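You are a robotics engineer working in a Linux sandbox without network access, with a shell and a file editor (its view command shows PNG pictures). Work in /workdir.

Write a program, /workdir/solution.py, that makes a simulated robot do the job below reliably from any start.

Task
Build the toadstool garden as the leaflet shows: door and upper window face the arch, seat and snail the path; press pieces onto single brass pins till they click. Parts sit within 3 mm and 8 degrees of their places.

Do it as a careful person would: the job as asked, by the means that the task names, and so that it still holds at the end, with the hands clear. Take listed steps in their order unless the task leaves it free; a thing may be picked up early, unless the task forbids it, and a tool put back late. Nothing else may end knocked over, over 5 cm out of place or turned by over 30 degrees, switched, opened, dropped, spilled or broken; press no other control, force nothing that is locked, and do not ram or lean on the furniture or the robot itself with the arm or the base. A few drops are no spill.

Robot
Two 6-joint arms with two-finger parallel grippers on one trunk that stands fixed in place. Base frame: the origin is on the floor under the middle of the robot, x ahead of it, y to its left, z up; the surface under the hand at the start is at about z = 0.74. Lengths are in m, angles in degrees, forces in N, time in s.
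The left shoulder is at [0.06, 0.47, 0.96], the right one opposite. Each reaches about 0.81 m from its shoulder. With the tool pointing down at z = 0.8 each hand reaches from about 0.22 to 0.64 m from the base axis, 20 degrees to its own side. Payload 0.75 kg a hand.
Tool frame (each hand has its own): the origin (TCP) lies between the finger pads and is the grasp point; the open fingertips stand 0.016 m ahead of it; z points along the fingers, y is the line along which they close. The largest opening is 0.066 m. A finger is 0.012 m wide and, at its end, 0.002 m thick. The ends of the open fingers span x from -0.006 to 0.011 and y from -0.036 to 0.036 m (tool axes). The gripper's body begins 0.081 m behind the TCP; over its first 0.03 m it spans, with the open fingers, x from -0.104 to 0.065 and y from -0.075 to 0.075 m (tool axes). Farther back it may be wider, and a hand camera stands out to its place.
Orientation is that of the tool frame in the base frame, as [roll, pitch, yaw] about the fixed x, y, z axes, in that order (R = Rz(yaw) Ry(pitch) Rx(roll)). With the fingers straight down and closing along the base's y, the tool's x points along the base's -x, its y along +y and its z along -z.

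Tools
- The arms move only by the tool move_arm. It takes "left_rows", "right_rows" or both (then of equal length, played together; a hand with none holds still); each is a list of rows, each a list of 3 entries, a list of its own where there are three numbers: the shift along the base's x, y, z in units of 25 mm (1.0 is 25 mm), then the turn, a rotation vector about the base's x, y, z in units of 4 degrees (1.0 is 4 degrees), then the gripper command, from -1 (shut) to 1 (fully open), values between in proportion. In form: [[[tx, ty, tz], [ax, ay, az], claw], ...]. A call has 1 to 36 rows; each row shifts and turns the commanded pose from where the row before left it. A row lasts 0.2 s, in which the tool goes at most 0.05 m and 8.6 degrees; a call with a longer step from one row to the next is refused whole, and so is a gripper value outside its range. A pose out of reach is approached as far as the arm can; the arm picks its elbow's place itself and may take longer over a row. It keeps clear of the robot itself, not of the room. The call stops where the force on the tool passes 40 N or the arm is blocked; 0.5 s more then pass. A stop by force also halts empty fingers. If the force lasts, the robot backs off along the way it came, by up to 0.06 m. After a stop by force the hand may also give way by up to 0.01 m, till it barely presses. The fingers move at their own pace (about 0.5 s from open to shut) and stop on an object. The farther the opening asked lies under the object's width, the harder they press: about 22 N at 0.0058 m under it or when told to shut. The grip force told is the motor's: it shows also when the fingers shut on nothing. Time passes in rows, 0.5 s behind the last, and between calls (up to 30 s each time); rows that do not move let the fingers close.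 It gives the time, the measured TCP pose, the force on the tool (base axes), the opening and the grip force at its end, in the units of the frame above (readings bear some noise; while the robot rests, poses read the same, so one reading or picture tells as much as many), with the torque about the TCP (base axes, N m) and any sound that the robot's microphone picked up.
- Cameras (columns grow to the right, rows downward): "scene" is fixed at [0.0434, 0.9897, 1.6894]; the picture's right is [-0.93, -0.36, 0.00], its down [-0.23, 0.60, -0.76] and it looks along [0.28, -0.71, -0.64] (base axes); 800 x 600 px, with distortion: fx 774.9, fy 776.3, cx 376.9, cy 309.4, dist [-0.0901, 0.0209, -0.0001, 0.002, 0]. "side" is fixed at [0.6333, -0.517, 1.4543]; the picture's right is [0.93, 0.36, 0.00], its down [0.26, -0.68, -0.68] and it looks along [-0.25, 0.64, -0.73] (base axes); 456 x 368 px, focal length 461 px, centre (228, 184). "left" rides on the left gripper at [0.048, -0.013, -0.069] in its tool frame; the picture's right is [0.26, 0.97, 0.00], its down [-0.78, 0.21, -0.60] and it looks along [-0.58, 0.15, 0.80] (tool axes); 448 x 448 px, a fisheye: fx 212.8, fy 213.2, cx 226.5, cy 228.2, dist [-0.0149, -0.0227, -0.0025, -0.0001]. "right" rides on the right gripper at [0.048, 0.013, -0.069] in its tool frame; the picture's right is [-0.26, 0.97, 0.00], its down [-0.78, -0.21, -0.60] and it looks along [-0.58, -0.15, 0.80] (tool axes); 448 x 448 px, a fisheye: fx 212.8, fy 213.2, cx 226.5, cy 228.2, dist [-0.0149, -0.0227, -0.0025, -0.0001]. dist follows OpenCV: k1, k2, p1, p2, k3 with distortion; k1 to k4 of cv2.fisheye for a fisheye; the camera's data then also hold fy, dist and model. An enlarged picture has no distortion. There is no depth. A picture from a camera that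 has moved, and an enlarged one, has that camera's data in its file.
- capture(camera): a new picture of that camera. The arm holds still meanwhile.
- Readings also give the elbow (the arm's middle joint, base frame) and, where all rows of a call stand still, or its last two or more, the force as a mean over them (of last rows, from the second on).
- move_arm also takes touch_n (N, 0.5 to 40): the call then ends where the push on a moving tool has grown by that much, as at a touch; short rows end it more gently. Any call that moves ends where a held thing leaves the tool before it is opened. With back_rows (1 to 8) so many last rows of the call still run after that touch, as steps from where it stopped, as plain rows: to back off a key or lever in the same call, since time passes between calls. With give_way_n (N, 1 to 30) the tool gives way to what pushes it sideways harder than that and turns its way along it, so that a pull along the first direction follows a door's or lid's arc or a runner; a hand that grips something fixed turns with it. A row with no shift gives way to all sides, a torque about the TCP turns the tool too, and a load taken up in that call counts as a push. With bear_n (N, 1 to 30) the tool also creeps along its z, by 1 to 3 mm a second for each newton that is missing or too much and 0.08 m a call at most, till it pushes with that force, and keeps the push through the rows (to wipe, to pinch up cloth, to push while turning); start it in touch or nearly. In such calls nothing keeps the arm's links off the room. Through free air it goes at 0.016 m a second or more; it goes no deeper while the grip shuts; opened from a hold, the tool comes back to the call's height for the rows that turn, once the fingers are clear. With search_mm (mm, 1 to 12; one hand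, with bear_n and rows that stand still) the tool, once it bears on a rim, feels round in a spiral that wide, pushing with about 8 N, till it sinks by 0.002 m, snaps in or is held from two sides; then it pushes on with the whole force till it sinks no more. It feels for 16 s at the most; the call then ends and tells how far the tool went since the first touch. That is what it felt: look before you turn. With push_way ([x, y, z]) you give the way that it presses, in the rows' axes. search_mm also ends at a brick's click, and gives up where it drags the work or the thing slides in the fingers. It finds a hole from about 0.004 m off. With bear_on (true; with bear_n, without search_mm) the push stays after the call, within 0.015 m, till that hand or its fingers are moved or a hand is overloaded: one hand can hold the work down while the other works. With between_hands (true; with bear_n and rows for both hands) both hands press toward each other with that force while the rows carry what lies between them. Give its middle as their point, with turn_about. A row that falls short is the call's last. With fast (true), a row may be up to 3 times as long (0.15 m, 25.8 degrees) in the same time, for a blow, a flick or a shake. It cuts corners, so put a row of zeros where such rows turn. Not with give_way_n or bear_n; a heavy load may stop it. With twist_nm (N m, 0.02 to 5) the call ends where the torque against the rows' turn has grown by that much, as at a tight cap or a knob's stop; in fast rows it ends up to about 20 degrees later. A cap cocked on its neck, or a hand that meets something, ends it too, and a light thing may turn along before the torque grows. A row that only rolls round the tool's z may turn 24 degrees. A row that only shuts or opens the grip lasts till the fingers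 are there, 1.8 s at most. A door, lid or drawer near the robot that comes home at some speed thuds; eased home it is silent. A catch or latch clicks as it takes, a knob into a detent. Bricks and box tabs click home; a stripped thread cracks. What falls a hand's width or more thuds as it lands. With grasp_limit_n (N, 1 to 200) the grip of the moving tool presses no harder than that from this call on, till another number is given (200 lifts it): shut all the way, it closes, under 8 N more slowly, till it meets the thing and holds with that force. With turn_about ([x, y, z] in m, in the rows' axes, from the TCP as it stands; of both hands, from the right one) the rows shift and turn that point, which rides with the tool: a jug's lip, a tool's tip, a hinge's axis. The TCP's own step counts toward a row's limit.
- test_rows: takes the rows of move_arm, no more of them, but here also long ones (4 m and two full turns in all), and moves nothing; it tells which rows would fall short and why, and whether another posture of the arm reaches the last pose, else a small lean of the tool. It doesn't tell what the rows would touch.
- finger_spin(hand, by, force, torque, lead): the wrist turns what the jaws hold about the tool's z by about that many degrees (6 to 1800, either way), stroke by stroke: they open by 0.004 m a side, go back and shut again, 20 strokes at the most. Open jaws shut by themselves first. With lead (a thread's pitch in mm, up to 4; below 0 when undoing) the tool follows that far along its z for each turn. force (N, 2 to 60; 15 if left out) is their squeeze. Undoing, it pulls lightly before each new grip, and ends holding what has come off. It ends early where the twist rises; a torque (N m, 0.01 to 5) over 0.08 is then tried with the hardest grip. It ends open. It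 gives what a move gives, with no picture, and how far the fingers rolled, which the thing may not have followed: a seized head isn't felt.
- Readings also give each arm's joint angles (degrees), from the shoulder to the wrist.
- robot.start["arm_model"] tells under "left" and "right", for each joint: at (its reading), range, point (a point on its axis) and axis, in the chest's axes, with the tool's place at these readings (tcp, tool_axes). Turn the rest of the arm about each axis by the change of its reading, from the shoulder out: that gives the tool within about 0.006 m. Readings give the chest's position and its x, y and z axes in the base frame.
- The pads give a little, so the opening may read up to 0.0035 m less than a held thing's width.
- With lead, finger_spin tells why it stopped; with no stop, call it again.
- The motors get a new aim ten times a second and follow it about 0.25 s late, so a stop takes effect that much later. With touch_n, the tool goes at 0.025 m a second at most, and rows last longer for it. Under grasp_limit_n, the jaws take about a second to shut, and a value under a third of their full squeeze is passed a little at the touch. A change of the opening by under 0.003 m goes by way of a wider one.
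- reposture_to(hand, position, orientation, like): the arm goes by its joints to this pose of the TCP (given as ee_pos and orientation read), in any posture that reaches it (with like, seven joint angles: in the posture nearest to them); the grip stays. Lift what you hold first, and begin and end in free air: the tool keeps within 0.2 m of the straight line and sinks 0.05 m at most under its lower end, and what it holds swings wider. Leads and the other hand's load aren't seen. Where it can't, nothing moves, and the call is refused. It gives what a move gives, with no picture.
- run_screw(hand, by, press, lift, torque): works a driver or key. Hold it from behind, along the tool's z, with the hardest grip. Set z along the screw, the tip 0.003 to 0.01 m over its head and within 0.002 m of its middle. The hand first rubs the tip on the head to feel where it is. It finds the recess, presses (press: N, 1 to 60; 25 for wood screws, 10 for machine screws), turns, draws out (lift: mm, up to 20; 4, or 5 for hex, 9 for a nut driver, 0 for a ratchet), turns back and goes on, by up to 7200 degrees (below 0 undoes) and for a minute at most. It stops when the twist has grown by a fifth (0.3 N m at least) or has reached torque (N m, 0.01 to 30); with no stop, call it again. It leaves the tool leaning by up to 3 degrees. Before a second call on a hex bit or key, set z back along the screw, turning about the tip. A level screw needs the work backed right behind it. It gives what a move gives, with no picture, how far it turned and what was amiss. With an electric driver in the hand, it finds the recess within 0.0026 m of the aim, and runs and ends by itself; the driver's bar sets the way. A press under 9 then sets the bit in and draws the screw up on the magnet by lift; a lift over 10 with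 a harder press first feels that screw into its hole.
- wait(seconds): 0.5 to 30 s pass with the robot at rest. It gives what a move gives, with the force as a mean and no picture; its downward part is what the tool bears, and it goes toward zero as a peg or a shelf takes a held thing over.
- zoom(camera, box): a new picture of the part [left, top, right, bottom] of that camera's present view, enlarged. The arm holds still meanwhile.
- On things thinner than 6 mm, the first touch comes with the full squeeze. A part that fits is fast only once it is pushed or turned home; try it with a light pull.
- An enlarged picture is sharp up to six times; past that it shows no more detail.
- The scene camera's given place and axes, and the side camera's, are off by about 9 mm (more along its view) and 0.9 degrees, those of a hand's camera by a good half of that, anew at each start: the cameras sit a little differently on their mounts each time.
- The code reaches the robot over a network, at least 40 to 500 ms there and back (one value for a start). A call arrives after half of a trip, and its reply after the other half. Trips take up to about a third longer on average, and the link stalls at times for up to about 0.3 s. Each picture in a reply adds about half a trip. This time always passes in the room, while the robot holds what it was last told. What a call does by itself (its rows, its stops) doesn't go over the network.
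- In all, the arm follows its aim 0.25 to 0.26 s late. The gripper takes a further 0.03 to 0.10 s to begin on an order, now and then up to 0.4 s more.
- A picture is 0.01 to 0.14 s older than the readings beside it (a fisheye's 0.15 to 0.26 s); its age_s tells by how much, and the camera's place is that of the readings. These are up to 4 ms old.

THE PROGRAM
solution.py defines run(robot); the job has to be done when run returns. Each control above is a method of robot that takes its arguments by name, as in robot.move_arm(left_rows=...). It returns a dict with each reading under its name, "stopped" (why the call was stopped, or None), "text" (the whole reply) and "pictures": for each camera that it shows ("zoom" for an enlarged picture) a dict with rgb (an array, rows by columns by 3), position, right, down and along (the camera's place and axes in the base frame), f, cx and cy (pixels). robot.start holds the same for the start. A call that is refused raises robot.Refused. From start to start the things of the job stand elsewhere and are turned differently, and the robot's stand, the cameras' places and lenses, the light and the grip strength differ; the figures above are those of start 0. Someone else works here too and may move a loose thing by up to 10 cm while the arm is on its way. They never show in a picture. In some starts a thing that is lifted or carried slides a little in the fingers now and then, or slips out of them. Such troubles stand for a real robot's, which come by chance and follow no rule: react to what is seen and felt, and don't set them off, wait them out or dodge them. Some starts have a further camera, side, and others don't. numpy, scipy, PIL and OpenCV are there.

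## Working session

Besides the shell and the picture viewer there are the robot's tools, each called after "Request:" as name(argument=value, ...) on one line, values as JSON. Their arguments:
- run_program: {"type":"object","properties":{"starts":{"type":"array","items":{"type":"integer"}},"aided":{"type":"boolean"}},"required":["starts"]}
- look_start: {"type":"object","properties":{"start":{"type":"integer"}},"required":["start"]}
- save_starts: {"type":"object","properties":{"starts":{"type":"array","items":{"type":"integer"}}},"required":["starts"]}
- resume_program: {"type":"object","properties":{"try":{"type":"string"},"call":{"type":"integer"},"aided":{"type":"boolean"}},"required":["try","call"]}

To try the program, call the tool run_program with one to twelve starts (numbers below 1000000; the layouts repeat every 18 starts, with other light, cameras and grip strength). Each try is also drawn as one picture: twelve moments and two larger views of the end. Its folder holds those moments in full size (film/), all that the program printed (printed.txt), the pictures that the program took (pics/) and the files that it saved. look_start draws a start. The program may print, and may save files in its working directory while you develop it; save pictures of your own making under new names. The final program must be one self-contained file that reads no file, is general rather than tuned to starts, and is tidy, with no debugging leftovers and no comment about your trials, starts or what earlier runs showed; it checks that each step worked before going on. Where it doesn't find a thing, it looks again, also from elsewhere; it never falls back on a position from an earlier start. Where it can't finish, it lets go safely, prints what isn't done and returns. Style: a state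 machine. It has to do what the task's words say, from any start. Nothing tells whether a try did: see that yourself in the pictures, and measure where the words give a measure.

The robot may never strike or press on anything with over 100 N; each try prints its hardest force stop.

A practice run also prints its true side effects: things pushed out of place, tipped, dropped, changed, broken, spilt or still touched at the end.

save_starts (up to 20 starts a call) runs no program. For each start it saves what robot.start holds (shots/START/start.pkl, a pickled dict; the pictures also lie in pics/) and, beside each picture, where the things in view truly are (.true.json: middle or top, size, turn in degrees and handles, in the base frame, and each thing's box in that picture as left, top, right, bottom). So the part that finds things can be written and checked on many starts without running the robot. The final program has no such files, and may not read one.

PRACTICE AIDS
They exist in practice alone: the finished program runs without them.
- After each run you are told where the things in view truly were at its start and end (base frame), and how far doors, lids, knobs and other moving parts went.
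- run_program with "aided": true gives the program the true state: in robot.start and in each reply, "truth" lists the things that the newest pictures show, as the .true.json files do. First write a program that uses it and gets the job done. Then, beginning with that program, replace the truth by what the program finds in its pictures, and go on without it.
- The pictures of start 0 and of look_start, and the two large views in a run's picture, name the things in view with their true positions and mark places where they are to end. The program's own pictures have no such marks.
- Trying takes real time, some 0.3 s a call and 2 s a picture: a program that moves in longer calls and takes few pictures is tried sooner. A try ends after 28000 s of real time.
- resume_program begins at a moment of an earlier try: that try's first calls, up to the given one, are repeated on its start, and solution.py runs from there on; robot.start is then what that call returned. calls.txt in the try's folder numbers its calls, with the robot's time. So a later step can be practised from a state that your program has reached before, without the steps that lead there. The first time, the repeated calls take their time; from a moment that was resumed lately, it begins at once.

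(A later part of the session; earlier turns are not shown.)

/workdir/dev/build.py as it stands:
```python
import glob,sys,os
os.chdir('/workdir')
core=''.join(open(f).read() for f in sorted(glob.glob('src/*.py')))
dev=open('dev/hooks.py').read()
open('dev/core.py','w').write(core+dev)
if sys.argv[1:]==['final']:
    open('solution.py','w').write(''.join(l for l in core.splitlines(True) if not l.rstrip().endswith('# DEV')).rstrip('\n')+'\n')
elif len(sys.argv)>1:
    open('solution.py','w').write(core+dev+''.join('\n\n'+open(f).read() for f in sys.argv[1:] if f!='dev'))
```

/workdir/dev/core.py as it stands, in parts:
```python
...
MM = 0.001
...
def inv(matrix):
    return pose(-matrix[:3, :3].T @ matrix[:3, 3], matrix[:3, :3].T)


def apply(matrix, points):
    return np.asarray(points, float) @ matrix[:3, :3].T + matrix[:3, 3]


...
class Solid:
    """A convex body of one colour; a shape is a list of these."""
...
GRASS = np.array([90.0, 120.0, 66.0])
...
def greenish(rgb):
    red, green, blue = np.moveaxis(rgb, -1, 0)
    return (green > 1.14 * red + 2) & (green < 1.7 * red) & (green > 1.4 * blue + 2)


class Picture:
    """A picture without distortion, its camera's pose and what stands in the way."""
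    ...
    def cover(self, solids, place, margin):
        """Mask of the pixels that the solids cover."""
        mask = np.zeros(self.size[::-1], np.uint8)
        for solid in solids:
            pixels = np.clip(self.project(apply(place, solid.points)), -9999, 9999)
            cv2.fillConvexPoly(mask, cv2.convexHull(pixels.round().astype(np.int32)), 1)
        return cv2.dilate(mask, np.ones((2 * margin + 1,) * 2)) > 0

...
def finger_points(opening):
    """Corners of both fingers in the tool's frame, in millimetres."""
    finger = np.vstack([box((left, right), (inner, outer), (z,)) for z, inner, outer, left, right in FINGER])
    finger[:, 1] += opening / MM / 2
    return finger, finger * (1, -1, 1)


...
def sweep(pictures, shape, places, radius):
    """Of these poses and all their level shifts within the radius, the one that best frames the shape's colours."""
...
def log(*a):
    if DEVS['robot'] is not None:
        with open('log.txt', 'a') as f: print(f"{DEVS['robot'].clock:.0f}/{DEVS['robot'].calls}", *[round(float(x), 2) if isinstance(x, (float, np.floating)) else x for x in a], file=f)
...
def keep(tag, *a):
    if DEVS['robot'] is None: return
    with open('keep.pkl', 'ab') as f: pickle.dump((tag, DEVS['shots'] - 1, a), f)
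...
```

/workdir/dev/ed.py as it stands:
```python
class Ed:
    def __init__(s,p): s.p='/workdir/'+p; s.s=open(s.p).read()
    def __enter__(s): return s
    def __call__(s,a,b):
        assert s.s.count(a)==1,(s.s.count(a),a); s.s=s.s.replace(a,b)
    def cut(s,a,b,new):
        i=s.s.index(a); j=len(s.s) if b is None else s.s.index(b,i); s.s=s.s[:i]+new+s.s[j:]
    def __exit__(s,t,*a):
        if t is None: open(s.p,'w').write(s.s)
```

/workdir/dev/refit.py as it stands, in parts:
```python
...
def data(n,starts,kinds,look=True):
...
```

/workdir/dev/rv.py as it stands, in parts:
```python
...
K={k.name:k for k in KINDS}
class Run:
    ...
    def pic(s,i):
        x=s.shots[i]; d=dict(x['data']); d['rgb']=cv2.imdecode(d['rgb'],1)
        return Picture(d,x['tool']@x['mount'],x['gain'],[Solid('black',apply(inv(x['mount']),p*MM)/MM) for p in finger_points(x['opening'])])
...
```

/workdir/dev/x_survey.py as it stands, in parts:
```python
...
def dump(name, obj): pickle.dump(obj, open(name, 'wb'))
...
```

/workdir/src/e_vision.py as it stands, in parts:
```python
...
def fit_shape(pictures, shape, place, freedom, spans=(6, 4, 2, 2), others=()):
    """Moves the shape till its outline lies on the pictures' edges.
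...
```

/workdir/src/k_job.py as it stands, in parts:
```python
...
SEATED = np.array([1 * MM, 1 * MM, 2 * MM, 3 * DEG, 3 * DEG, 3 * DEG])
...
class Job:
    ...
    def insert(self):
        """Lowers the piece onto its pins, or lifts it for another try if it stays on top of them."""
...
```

View /workdir/dev/v.png

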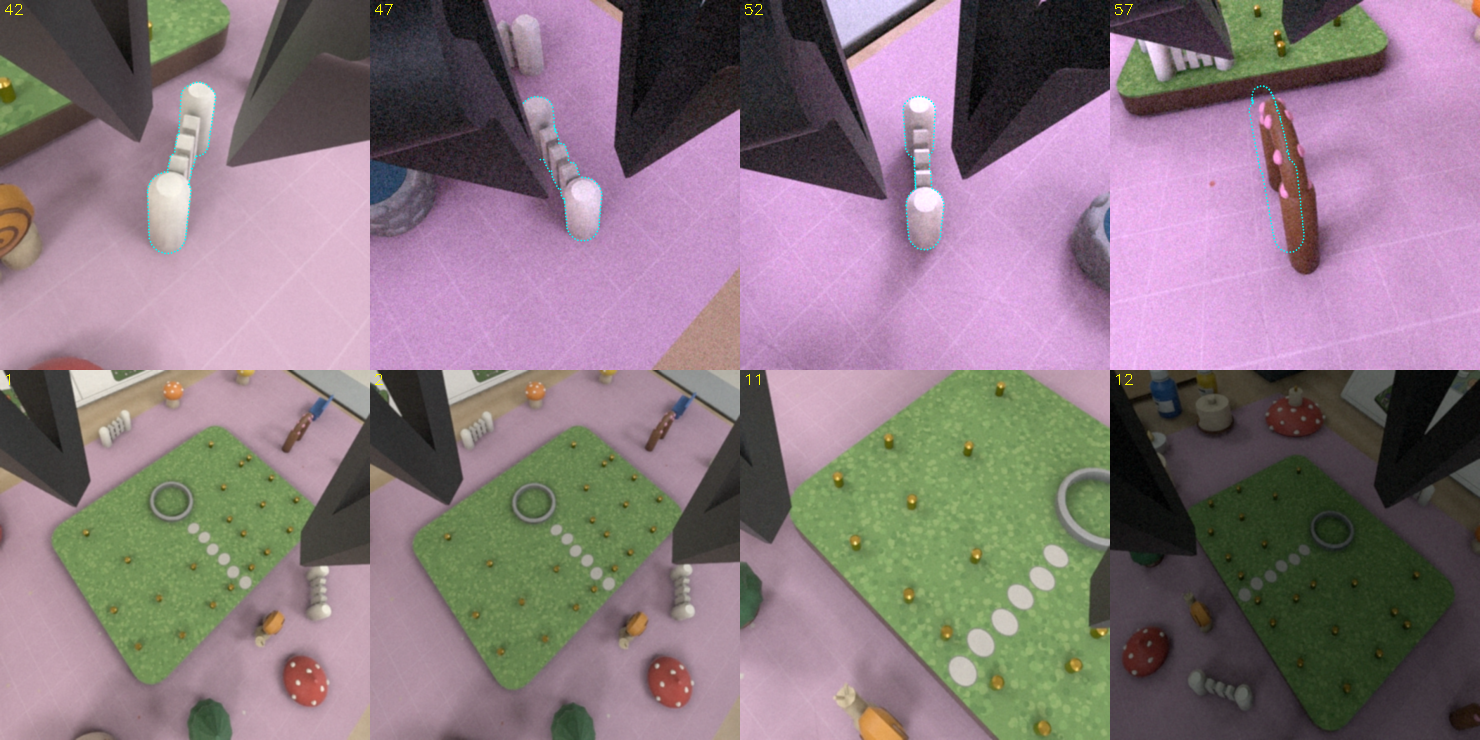

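```bash
cd /workdir/dev && cat > camcol.py <<'E'
from rv import *
np.set_printoptions(precision=2)
rows=[]
for d in sorted(glob.glob('/workdir/runs/0[123]*')):
    if not os.path.exists(d+'/keep.pkl') or int(d.split('/')[-1][:3])<18: continue
    try: r=Run(int(d.split('/')[-1][:3]),int(d.split('_start')[1]))
    except Exception: continue
    if not hasattr(r,'base'): continue
    first=r.shots[1]['side']
    for i in (2,next(i for i,x in enumerate(r.shots) if i>2 and x['side']!=first)):
        x=r.shots[i]; dd=dict(x['data']); dd['rgb']=cv2.imdecode(dd['rgb'],1); p=Picture(dd,x['tool']@x['mount'],1.0,[Solid('black',apply(inv(x['mount']),q*MM)/MM) for q in finger_points(x['opening'])])
        g=greenish(p.rgb); big=cv2.morphologyEx(cv2.morphologyEx(g.astype(np.uint8),cv2.MORPH_OPEN,np.ones((5,5))),cv2.MORPH_CLOSE,np.ones((25,25)))
        ring=(cv2.dilate(big,np.ones((61,61)))>0)&(cv2.dilate(big,np.ones((25,25)))==0)&p.open_view
        rows.append((d[-12:],x['side'],i,np.median(p.rgb[g],0),np.median(p.rgb[ring],0),g.mean(),np.median(p.rgb[~p.cover(p.hand,p.place,0)==0],0)))
pickle.dump(rows,open('/tmp/camcol.pkl','wb'))
rows.sort(key=lambda r:r[3][1])
for r in rows[:9]+rows[40:200:20]+rows[-4:]: print(r[0],r[1],r[3].round(),r[4].round(),(r[4]/r[3]),round(r[5],2),r[6].round())
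R=np.array([r[4]/r[3] for r in rows]); print(len(rows),np.percentile(R,[1,10,50,90,99],axis=0))
E
python camcol.py
```

```text
032_start114 right [23. 36. 16.] [42. 34. 40.] [1.78 0.95 2.47] 0.26 [6. 6. 6.]
/020_start52 right [72. 96. 51.] [120.  96. 106.] [1.68 0.99 2.09] 0.25 [39. 36. 35.]
/025_start81 right [70. 97. 51.] [121.  98. 107.] [1.72 1.   2.12] 0.3 [33. 31. 28.]
/026_start92 left [72. 98. 52.] [124. 100. 111.] [1.73 1.03 2.13] 0.26 [32. 31. 29.]
/026_start88 right [ 77. 100.  50.] [128.  98. 105.] [1.66 0.99 2.09] 0.26 [39. 35. 32.]
/024_start76 right [ 78. 101.  53.] [127.  98. 108.] [1.62 0.97 2.03] 0.26 [40. 36. 34.]
/019_start48 right [ 78. 102.  54.] [137. 107. 119.] [1.77 1.05 2.21] 0.24 [40. 36. 34.]
/020_start48 right [ 78. 102.  54.] [137. 107. 119.] [1.77 1.05 2.21] 0.24 [40. 36. 34.]
/025_start83 left [ 78. 104.  56.] [134. 107. 119.] [1.72 1.03 2.14] 0.28 [38. 36. 34.]
/023_start66 left [ 79. 114.  66.] [133. 114. 134.] [1.68 1.   2.02] 0.24 [35. 37. 37.]
/026_start88 left [ 84. 119.  67.] [145. 121. 140.] [1.72 1.02 2.1 ] 0.23 [42. 44. 41.]
/025_start78 right [ 89. 123.  68.] [142. 117. 132.] [1.6  0.95 1.94] 0.28 [40. 39. 37.]
/022_start60 left [ 99. 126.  67.] [170. 130. 142.] [1.71 1.03 2.1 ] 0.26 [49. 44. 40.]
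/022_start62 left [100. 133.  75.] [168. 133. 152.] [1.68 1.   2.03] 0.27 [47. 45. 44.]
/023_start72 right [107. 143.  78.] [170. 138. 151.] [1.59 0.96 1.94] 0.25 [51. 49. 45.]
/023_start70 right [115. 152.  83.] [187. 151. 166.] [1.63 0.99 2.  ] 0.25 [60. 57. 53.]
/020_start50 left [122. 160.  85.] [200. 160. 169.] [1.64 1.   2.  ] 0.29 [63. 59. 53.]
/019_start50 left [122. 160.  85.] [200. 159. 169.] [1.64 1.   2.  ] 0.29 [63. 59. 53.]
/023_start67 left [121. 164.  94.] [201. 164. 189.] [1.66 1.   2.01] 0.23 [63. 61. 60.]
154 [[1.54 0.93 1.87]
 [1.59 0.95 1.95]
 [1.69 1.01 2.07]
 [1.75 1.04 2.15]
 [1.77 1.05 2.21]]
```

```bash
cd /workdir/dev && python - <<'E'
from ed import Ed
with Ed('src/e_vision.py') as e:
    e('''def colour_space(rgb):
    red, green, blue = np.moveaxis(np.log(np.asarray(rgb, np.float32) + 12), -1, 0)
''','''PEDESTAL = 12   # with this added, a change of exposure scales a pixel's values alike


def balanced(rgb, gain):
    return ((rgb.astype(np.float32) + PEDESTAL) * gain - PEDESTAL).astype(np.float32)


def colour_space(rgb):
    red, green, blue = np.moveaxis(np.log(np.asarray(rgb, np.float32) + PEDESTAL), -1, 0)
''')
    e('''    red, green, blue = np.moveaxis(rgb, -1, 0)
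    return (green > 1.14 * red + 2) & (green < 1.7 * red) & (green > 1.4 * blue + 2)
''','''    red, green, blue = np.moveaxis(rgb + PEDESTAL, -1, 0)
    return (green > 1.14 * red) & (green < 1.62 * red) & (green > 1.36 * blue)
''')
    e('''cv2.GaussianBlur((data["rgb"] * gain).astype(np.float32), (0, 0), 0.6)''','''cv2.GaussianBlur(balanced(data["rgb"], gain), (0, 0), 0.6)''')
with Ed('src/k_job.py') as e:
    e('''        change = GRASS / np.median(picture.rgb[greenish(picture.rgb)], 0)
        self.arm.gain = self.arm.gain * change
        picture.rgb *= change.astype(np.float32)
''','''        change = (GRASS + PEDESTAL) / (np.median(picture.rgb[greenish(picture.rgb)], 0) + PEDESTAL)
        self.arm.gain = self.arm.gain * change
        picture.rgb = balanced(picture.rgb, change)
''')
with Ed('dev/rv.py') as e:
    e('''    def pic(s,i):
        x=s.shots[i];''','''    def pic(s,i):
        x=dict(s.shots[i])
        if int(s.dir.split('/')[-1][:3])<=32: x['gain']=(GRASS+12)/(GRASS/x['gain']+12)
        pass;''')
E
grep -n "greenish\|\.rgb" ../src/*.py | cut -c1-170; python build.py; cat > /tmp/sup.py <<'E'
import sys; sys.path.insert(0,'/workdir/dev')
from rv import *
for n,s in eval(sys.argv[1]):
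    r=Run(n,s); L=[l for l in open(r.dir+'/log.txt') if ' look ' in l or ' held ' in l or 'CHECK' in l]; Kp=[x for x in r.keep if x[0] in('look','held','check')]; o=[]
    for l,(t,i,a) in zip(L,Kp):
        old=float(re.search(r' ([01]\.\d+) ',l)[1]); k=K[a[0]]; p=r.pic(i); pl=a[1]
        if old<.4: pl=sweep([p],k.shape,[pl],8*MM)
        o.append((r.shots[i]['side'],old,fit_shape([p],k.shape,pl,SEATED,(6,3,2,2)).support,k.name[:3]+t[0]))
    for side in('left','right'):
        v=np.array([x[1:3] for x in o if x[0]==side]); print(s,side,len(v),v.mean(0).round(3),v.min(0).round(2),[(x[3],x[1],round(float(x[2]),2)) for x in sorted(o,key=lambda x:x[2]) if x[0]==side][:4])
E
python /tmp/sup.py "[(32,114),(32,115),(32,118),(26,92)]"
```

```text
../src/e_vision.py:40:def greenish(rgb):
../src/e_vision.py:49:        self.rgb = cv2.GaussianBlur(balanced(data["rgb"], gain), (0, 0), 0.6)
../src/e_vision.py:50:        self.size = np.array(self.rgb.shape[1::-1])
../src/e_vision.py:72:        return cv2.remap(self.rgb, pixels[..., 0], pixels[..., 1], cv2.INTER_LINEAR,
../src/e_vision.py:77:        return colour_index(self.rgb)
../src/f_lawn.py:5:    green = cv2.morphologyEx(greenish(picture.rgb).astype(np.uint8), cv2.MORPH_OPEN, np.ones((3, 3)))
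../src/f_lawn.py:31:        flat = cv2.warpPerspective(picture.rgb, warp, tuple(size), flags=cv2.WARP_INVERSE_MAP | cv2.INTER_CUBIC)
../src/f_lawn.py:32:        mask = cv2.morphologyEx(greenish(flat).astype(np.uint8), cv2.MORPH_CLOSE, np.ones((3, 3)))
../src/k_job.py:113:        if picture is None or greenish(picture.rgb).mean() < 0.1:
../src/k_job.py:115:        change = (GRASS + PEDESTAL) / (np.median(picture.rgb[greenish(picture.rgb)], 0) + PEDESTAL)
../src/k_job.py:117:        picture.rgb = balanced(picture.rgb, change)
../src/k_job.py:178:        for picture in sorted(pictures, key=lambda picture: -greenish(picture.rgb).mean())[:4]:
114 left 60 [0.81 0.81] [0.35 0.4 ] [('fenh', 0.35, 0.4), ('treh', 0.5, 0.5), ('treh', 0.51, 0.51), ('trel', 0.56, 0.52)]
114 right 44 [0.58 0.78] [0.19 0.53] [('treh', 0.51, 0.53), ('arcl', 0.25, 0.55), ('treh', 0.57, 0.56), ('arch', 0.54, 0.61)]Traceback (most recent call last):
  File "/tmp/sup.py", line 6, in <module>
    old=float(re.search(r' ([01]\.\d+) ',l)[1]); k=K[a[0]]; p=r.pic(i); pl=a[1]
              ~~~~~~~~~~~~~~~~~~~~~~~~~~~~~^^^
TypeError: 'NoneType' object is not subscriptable
```

Request:
save_starts(starts=[1000,1001,1002,1003,1004,1005,1006,1007,1008,1009,1010,1011,1012,1013,1014,1015,1016,1017,1018,114])

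```text
shots/1000: start.pkl, pics/000_scene.true.json, pics/000_right.true.json, pics/000_left.true.json, pics/000_side.true.json
shots/1001: start.pkl, pics/000_scene.true.json, pics/000_right.true.json, pics/000_left.true.json, pics/000_side.true.json
shots/1002: start.pkl, pics/000_scene.true.json, pics/000_right.true.json, pics/000_left.true.json, pics/000_side.true.json
shots/1003: start.pkl, pics/000_scene.true.json, pics/000_right.true.json, pics/000_left.true.json, pics/000_side.true.json
shots/1004: start.pkl, pics/000_scene.true.json, pics/000_right.true.json, pics/000_left.true.json, pics/000_side.true.json
shots/1005: start.pkl, pics/000_scene.true.json, pics/000_right.true.json, pics/000_left.true.json, pics/000_side.true.json
shots/1006: start.pkl, pics/000_scene.true.json, pics/000_right.true.json, pics/000_left.true.json, pics/000_side.true.json
shots/1007: start.pkl, pics/000_scene.true.json, pics/000_right.true.json, pics/000_left.true.json, pics/000_side.true.json
shots/1008: start.pkl, pics/000_scene.true.json, pics/000_right.true.json, pics/000_left.true.json, pics/000_side.true.json
shots/1009: start.pkl, pics/000_scene.true.json, pics/000_right.true.json, pics/000_left.true.json, pics/000_side.true.json
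shots/1010: start.pkl, pics/000_scene.true.json, pics/000_right.true.json, pics/000_left.true.json, pics/000_side.true.json
shots/1011: start.pkl, pics/000_scene.true.json, pics/000_right.true.json, pics/000_left.true.json, pics/000_side.true.json
shots/1012: start.pkl, pics/000_scene.true.json, pics/000_right.true.json, pics/000_left.true.json, pics/000_side.true.json
shots/1013: start.pkl, pics/000_scene.true.json, pics/000_right.true.json, pics/000_left.true.json, pics/000_side.true.json
shots/1014: start.pkl, pics/000_scene.true.json, pics/000_right.true.json, pics/000_left.true.json, pics/000_side.true.json
shots/1015: start.pkl, pics/000_scene.true.json, pics/000_right.true.json, pics/000_left.true.json, pics/000_side.true.json
shots/1016: start.pkl, pics/000_scene.true.json, pics/000_right.true.json, pics/000_left.true.json, pics/000_side.true.json
shots/1017: start.pkl, pics/000_scene.true.json, pics/000_right.true.json, pics/000_left.true.json, pics/000_side.true.json
shots/1018: start.pkl, pics/000_scene.true.json, pics/000_right.true.json, pics/000_left.true.json, pics/000_side.true.json
shots/114: start.pkl, pics/000_scene.true.json, pics/000_right.true.json, pics/000_left.true.json, pics/000_side.true.json
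```

```bash
cd /workdir/dev; sed -i "s/r' (\[01\]\\\\.\\\\d+) '/r' ([01](?:\\\\.\\\\d+)?) '/" /tmp/sup.py && python /tmp/sup.py "[(32,115),(32,118),(26,92)]"; python - <<'E'
import glob,cv2,numpy as np
o=[]
for f in glob.glob('/workdir/runs/*/pics/000_*.png')+glob.glob('/workdir/shots/*/pics/000_*.png'):
    cam=f.split('_')[-1][:-4]
    if cam in('left','right'):
        im=cv2.imread(f)[100:350,100:350]; o.append((round(float(np.median(im.mean(2)))),f.split('/')[3].split('start')[-1],cam))
o=sorted(set(o)); print(len(o),o[:10],o[-6:])
E
ls /workdir/runs/028_start111/pics | head -5
```

```text
262 [(41, '114', 'right'), (85, '1006', 'left'), (88, '114', 'left'), (88, '87', 'left'), (89, '107', 'right'), (89, '76', 'left'), (91, '95', 'left'), (91, '97', 'left'), (92, '53', 'left'), (92, '92', 'left')] [(149, '115', 'right'), (149, '50', 'right'), (151, '1004', 'right'), (155, '99', 'right'), (159, '70', 'right'), (162, '102', 'right')]
000_left.json
000_left.png
000_right.json
000_right.png
000_scene.jsonTraceback (most recent call last):
  File "/tmp/sup.py", line 6, in <module>
    old=float(re.search(r' ([01](?:\.\d+)?) ',l)[1]); k=K[a[0]]; p=r.pic(i); pl=a[1]
              ~~~~~~~~~~~~~~~~~~~~~~~~~~~~~~~~~~^^^
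TypeError: 'NoneType' object is not subscriptable
```

```bash
cd /workdir/dev && sed -i "s/if ' look ' in l or ' held ' in l or 'CHECK' in l/if (' look ' in l or ' held ' in l or 'CHECK' in l) and 'stopped' not in l/" /tmp/sup.py && python /tmp/sup.py "[(32,115),(32,118),(26,92)]"; cat ../src/f_lawn.py | sed -n 1,60p; grep -h "  change" ../runs/032_*/log.txt | sed 's/.*\[//; s/\]//' | python -c "
import sys,numpy as np
v=np.loadtxt(sys.stdin); print(len(v),np.sort(np.linalg.norm(v[:,:3],axis=1))[-8:].round(1),np.sort(np.linalg.norm(v[:,3:6],axis=1))[-8:].round(1),np.sort(v[:,6])[-8:])"; grep -c REPLAN ../runs/032_*/log.txt | cut -d: -f2 | tr '\n' ' '
```

```text
115 left 43 [0.81 0.81] [0.58 0.56] [('lamh', 0.58, 0.56), ('treh', 0.58, 0.58), ('lamh', 0.64, 0.62), ('treh', 0.61, 0.62)]
115 right 49 [0.82 0.82] [0.61 0.61] [('arch', 0.65, 0.61), ('purh', 0.63, 0.63), ('trel', 0.67, 0.67), ('treh', 0.67, 0.67)]
118 left 7 [0.79 0.81] [0.7  0.72] [('rooh', 0.7, 0.72), ('rooh', 0.7, 0.73), ('rooh', 0.72, 0.74), ('smah', 0.73, 0.75)]
118 right 82 [0.82 0.82] [0.48 0.47] [('treh', 0.48, 0.47), ('treh', 0.52, 0.52), ('treh', 0.56, 0.56), ('treh', 0.58, 0.58)]
92 left 73 [0.78 0.78] [0.43 0.42] [('treh', 0.43, 0.42), ('treh', 0.46, 0.43), ('treh', 0.47, 0.47), ('treh', 0.55, 0.5)]
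92 right 25 [0.82 0.81] [0.6  0.62] [('welh', 0.62, 0.62), ('welh', 0.6, 0.63), ('fenh', 0.67, 0.64), ('fenh', 0.66, 0.65)]
# ---------------------------------------------------------------- the lawn as a ruler

def green_patches(picture, height):
    """Rough poses of the base: the green patches of about its size, the largest first."""
    green = cv2.morphologyEx(greenish(picture.rgb).astype(np.uint8), cv2.MORPH_OPEN, np.ones((3, 3)))
    borders = cv2.findContours(green, cv2.RETR_EXTERNAL, cv2.CHAIN_APPROX_SIMPLE)[0]
    for border in sorted(borders, key=cv2.contourArea, reverse=True)[:3]:
        flat = picture.onto_level(border[:, 0], height)[:, :2]
        middle, sides, angle = cv2.minAreaRect(flat.astype(np.float32))
        if 0.06 < min(sides) and 0.12 < max(sides) < 0.4:
            yield upright(*middle, height, (angle if sides[0] > sides[1] else angle + 90) * DEG)


class Lawn:
    """A map of the grass, made from one picture of the whole base."""

    CELL = 0.35 * MM

    def __init__(self, picture, base):
        self.texture, self.mask = self.flatten(picture, base)[:2]
        self.keypoints = self.describe(self.texture, self.mask)

    def spots(self, cells, border=0.0):
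        flat = np.asarray(cells, float) * self.CELL - LAWN_SIZE / 2 - border
        return np.c_[flat, np.zeros(len(flat))]

    def flatten(self, picture, base, border=0.0):
        """The grain of the grass seen from straight above, and where there is grass."""
        size = ((LAWN_SIZE + 2 * border) / self.CELL).astype(int)
        warp = picture.homography(base @ pose(self.spots([(0, 0)], border)[0]), self.CELL)
        flat = cv2.warpPerspective(picture.rgb, warp, tuple(size), flags=cv2.WARP_INVERSE_MAP | cv2.INTER_CUBIC)
        mask = cv2.morphologyEx(greenish(flat).astype(np.uint8), cv2.MORPH_CLOSE, np.ones((3, 3)))
        mask = cv2.erode(mask, np.ones((5, 5))).astype(np.float32)
        grain = cv2.GaussianBlur(np.log(np.maximum(flat[..., 0] + flat[..., 1], 0) + 8), (0, 0), 1.0)
        shade = cv2.GaussianBlur(grain * mask, (0, 0), 7) / (cv2.GaussianBlur(mask, (0, 0), 7) + 1e-3)
        return (grain - shade) * mask, mask, warp

    @staticmethod
    def describe(texture, mask):
        grey = np.clip(128 + 600 * texture, 0, 255).astype(np.uint8)
        sift = cv2.SIFT_create(2500, contrastThreshold=0.02)
        keypoints, descriptors = sift.detectAndCompute(grey, mask.astype(np.uint8))
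        return np.float32([keypoint.pt for keypoint in keypoints]), descriptors

    def match_keypoints(self, picture, base):
        texture, mask, warp = self.flatten(picture, base, 0.06)
        cells, descriptors = self.describe(texture, mask)
        if len(cells) < 12:
            return None
        pairs = np.array([(best.queryIdx, best.trainIdx)
                          for best, second in cv2.BFMatcher().knnMatch(descriptors, self.keypoints[1], 2)
                          if best.distance < 0.8 * second.distance])
        if len(pairs) < 12:
            return None
        here, there = cells[pairs[:, 0]], self.keypoints[0][pairs[:, 1]]
        agree = cv2.findHomography(here, there, cv2.RANSAC, 3)[1].ravel() > 0
        if agree.sum() < 12:
            return None
        return self.spots(there[agree]), cv2.perspectiveTransform(here[None, agree], warp)[0]

298 [ 3.3  3.5  3.6  3.7  4.2  6.1  7.2 19.5] [ 3.1  3.8  4.3  4.6  5.1  7.8 16.1 24.5] [63.85 63.86 64.01 64.24 66.21 66.32 68.29 68.39]
1 2 1 2 0 1 0 
```

```bash
cd /workdir && python dev/build.py final && wc -l solution.py && awk 'length>120' solution.py | wc -l && grep -n -i "dev\b\|debug\|truth\|pickle\|open(" solution.py | head -20; cp solution.py backup/final_b.py; md5sum solution.py; python -m pyflakes solution.py 2>&1 | head
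```

```text
2117 solution.py
0
984146d64a239bf7bbc2efbe7ac915bd  solution.py
python3.13: No module named pyflakes
```

```bash
cd /workdir && sed -n 1,140p solution.py
```

```text
"""Builds the toadstool garden of the leaflet with two soft arms and their hand cameras.

The grass on the base serves as a ruler: it calibrates the arms and tells where a
camera is while a piece goes onto its pins. Pieces are found by fitting their
shapes to the pictures. Lengths are in metres and angles in radians, but the
shapes of the kit are given in millimetres.
"""
import copy
import functools
import itertools
import math
import re
from dataclasses import dataclass, replace

import cv2
import numpy as np
from numpy.linalg import norm
from scipy.optimize import least_squares
from scipy.spatial import ConvexHull
from scipy.spatial.transform import Rotation

MM = 0.001
DEG = math.pi / 180
cv2.setNumThreads(1)


class Trouble(Exception):
    """A step did not work out."""


# ---------------------------------------------------------------- geometry

def rot(vector):
    return cv2.Rodrigues(np.asarray(vector, float))[0]


def rot_log(matrix):
    sine = np.array([matrix[2, 1] - matrix[1, 2], matrix[0, 2] - matrix[2, 0], matrix[1, 0] - matrix[0, 1]]) / 2
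    cosine, size = (np.trace(matrix) - 1) / 2, math.hypot(*sine) + 1e-12
    return sine * math.atan2(size, cosine) / size if cosine > -0.9 else Rotation.from_matrix(matrix).as_rotvec()


def pose(position=(0, 0, 0), turn=None):
    matrix = np.eye(4)
    matrix[:3, 3] = position
    if turn is not None:
        matrix[:3, :3] = turn
    return matrix


def upright(x, y, z, yaw=0.0):
    return pose((x, y, z), rot((0, 0, yaw)))


def inv(matrix):
    return pose(-matrix[:3, :3].T @ matrix[:3, 3], matrix[:3, :3].T)


def apply(matrix, points):
    return np.asarray(points, float) @ matrix[:3, :3].T + matrix[:3, 3]


def nudged(matrix, step):
    """The pose shifted by step[:3] and turned about its own origin by step[3:]."""
    return pose(matrix[:3, 3] + step[:3], rot(step[3:]) @ matrix[:3, :3])


def raised(matrix, height):
    return pose(matrix[:3, 3] + (0, 0, height), matrix[:3, :3])


def gap(start, end):
    """The step that nudges one pose into another."""
    return np.r_[end[:3, 3] - start[:3, 3], rot_log(end[:3, :3] @ start[:3, :3].T)]


def yaw_of(matrix):
    return math.atan2(matrix[1, 0] - matrix[0, 1], matrix[0, 0] + matrix[1, 1])


def lean_of(matrix):
    return math.acos(np.clip(matrix[2, 2], -1, 1))


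def wrap(angle, period=2 * math.pi):
    return (angle + period / 2) % period - period / 2


def hand_axes(heading, tilt):
    """Tool axes with the fingers leaning towards the heading and the camera trailing."""
    return rot((0, 0, heading)) @ rot((0, math.pi - tilt, 0))


# ---------------------------------------------------------------- shapes

class Solid:
    """A convex body of one colour; a shape is a list of these."""

    def __init__(self, colour, millimetres):
        points = np.asarray(millimetres, float) * MM
        hull = ConvexHull(points)
        self.colour = colour
        self.points = points[hull.vertices]
        self.planes = np.unique(hull.equations.round(6), axis=0).astype(np.float32)
        self.faces = points[hull.simplices]

    def entry(self, origin, rays):
        """How far along each ray the solid begins; infinite for a miss."""
        slope = rays.astype(np.float32) @ self.planes[:, :3].T
        room = -(self.planes @ np.append(origin, 1).astype(np.float32))
        reach = room / np.where(slope == 0, 1e-12, slope)
        enter = np.where(slope < 0, reach, -np.inf).max(1)
        leave = np.where(slope >= 0, reach, np.inf).min(1)
        return np.where(enter < leave, enter, np.inf)


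def skin(shape, spacing):
    """Points all over the surface of a shape."""
    points = []
    for face in np.concatenate([solid.faces for solid in shape]):
        count = int(norm(face - np.roll(face, 1, 0), axis=1).max() / spacing) + 1
        points.append(face[0] + (np.c_[np.triu_indices(count + 1)] / count) @ (face[1] - face[2], face[2] - face[0]))
    points = np.vstack(points)
    return points[np.unique((points / spacing).round(), axis=0, return_index=True)[1]]


def lathe(profile, x=0.0, y=0.0, sides=24):
    """Points of a body turned about the vertical through (x, y), from (radius, height) pairs."""
    angles = np.arange(sides) * 2 * math.pi / sides
    swell = 2 / (1 + math.cos(math.pi / sides))
    return np.array([(x + r * swell * math.cos(a), y + r * swell * math.sin(a), z)
                     for r, z in profile for a in angles])


def box(xs, ys, zs):
    return np.array(list(itertools.product(xs, ys, zs)), float)


def slab(length, width, corner, low, high):
    return np.vstack([lathe([(corner, low), (corner, high)], x, y, 40)
```

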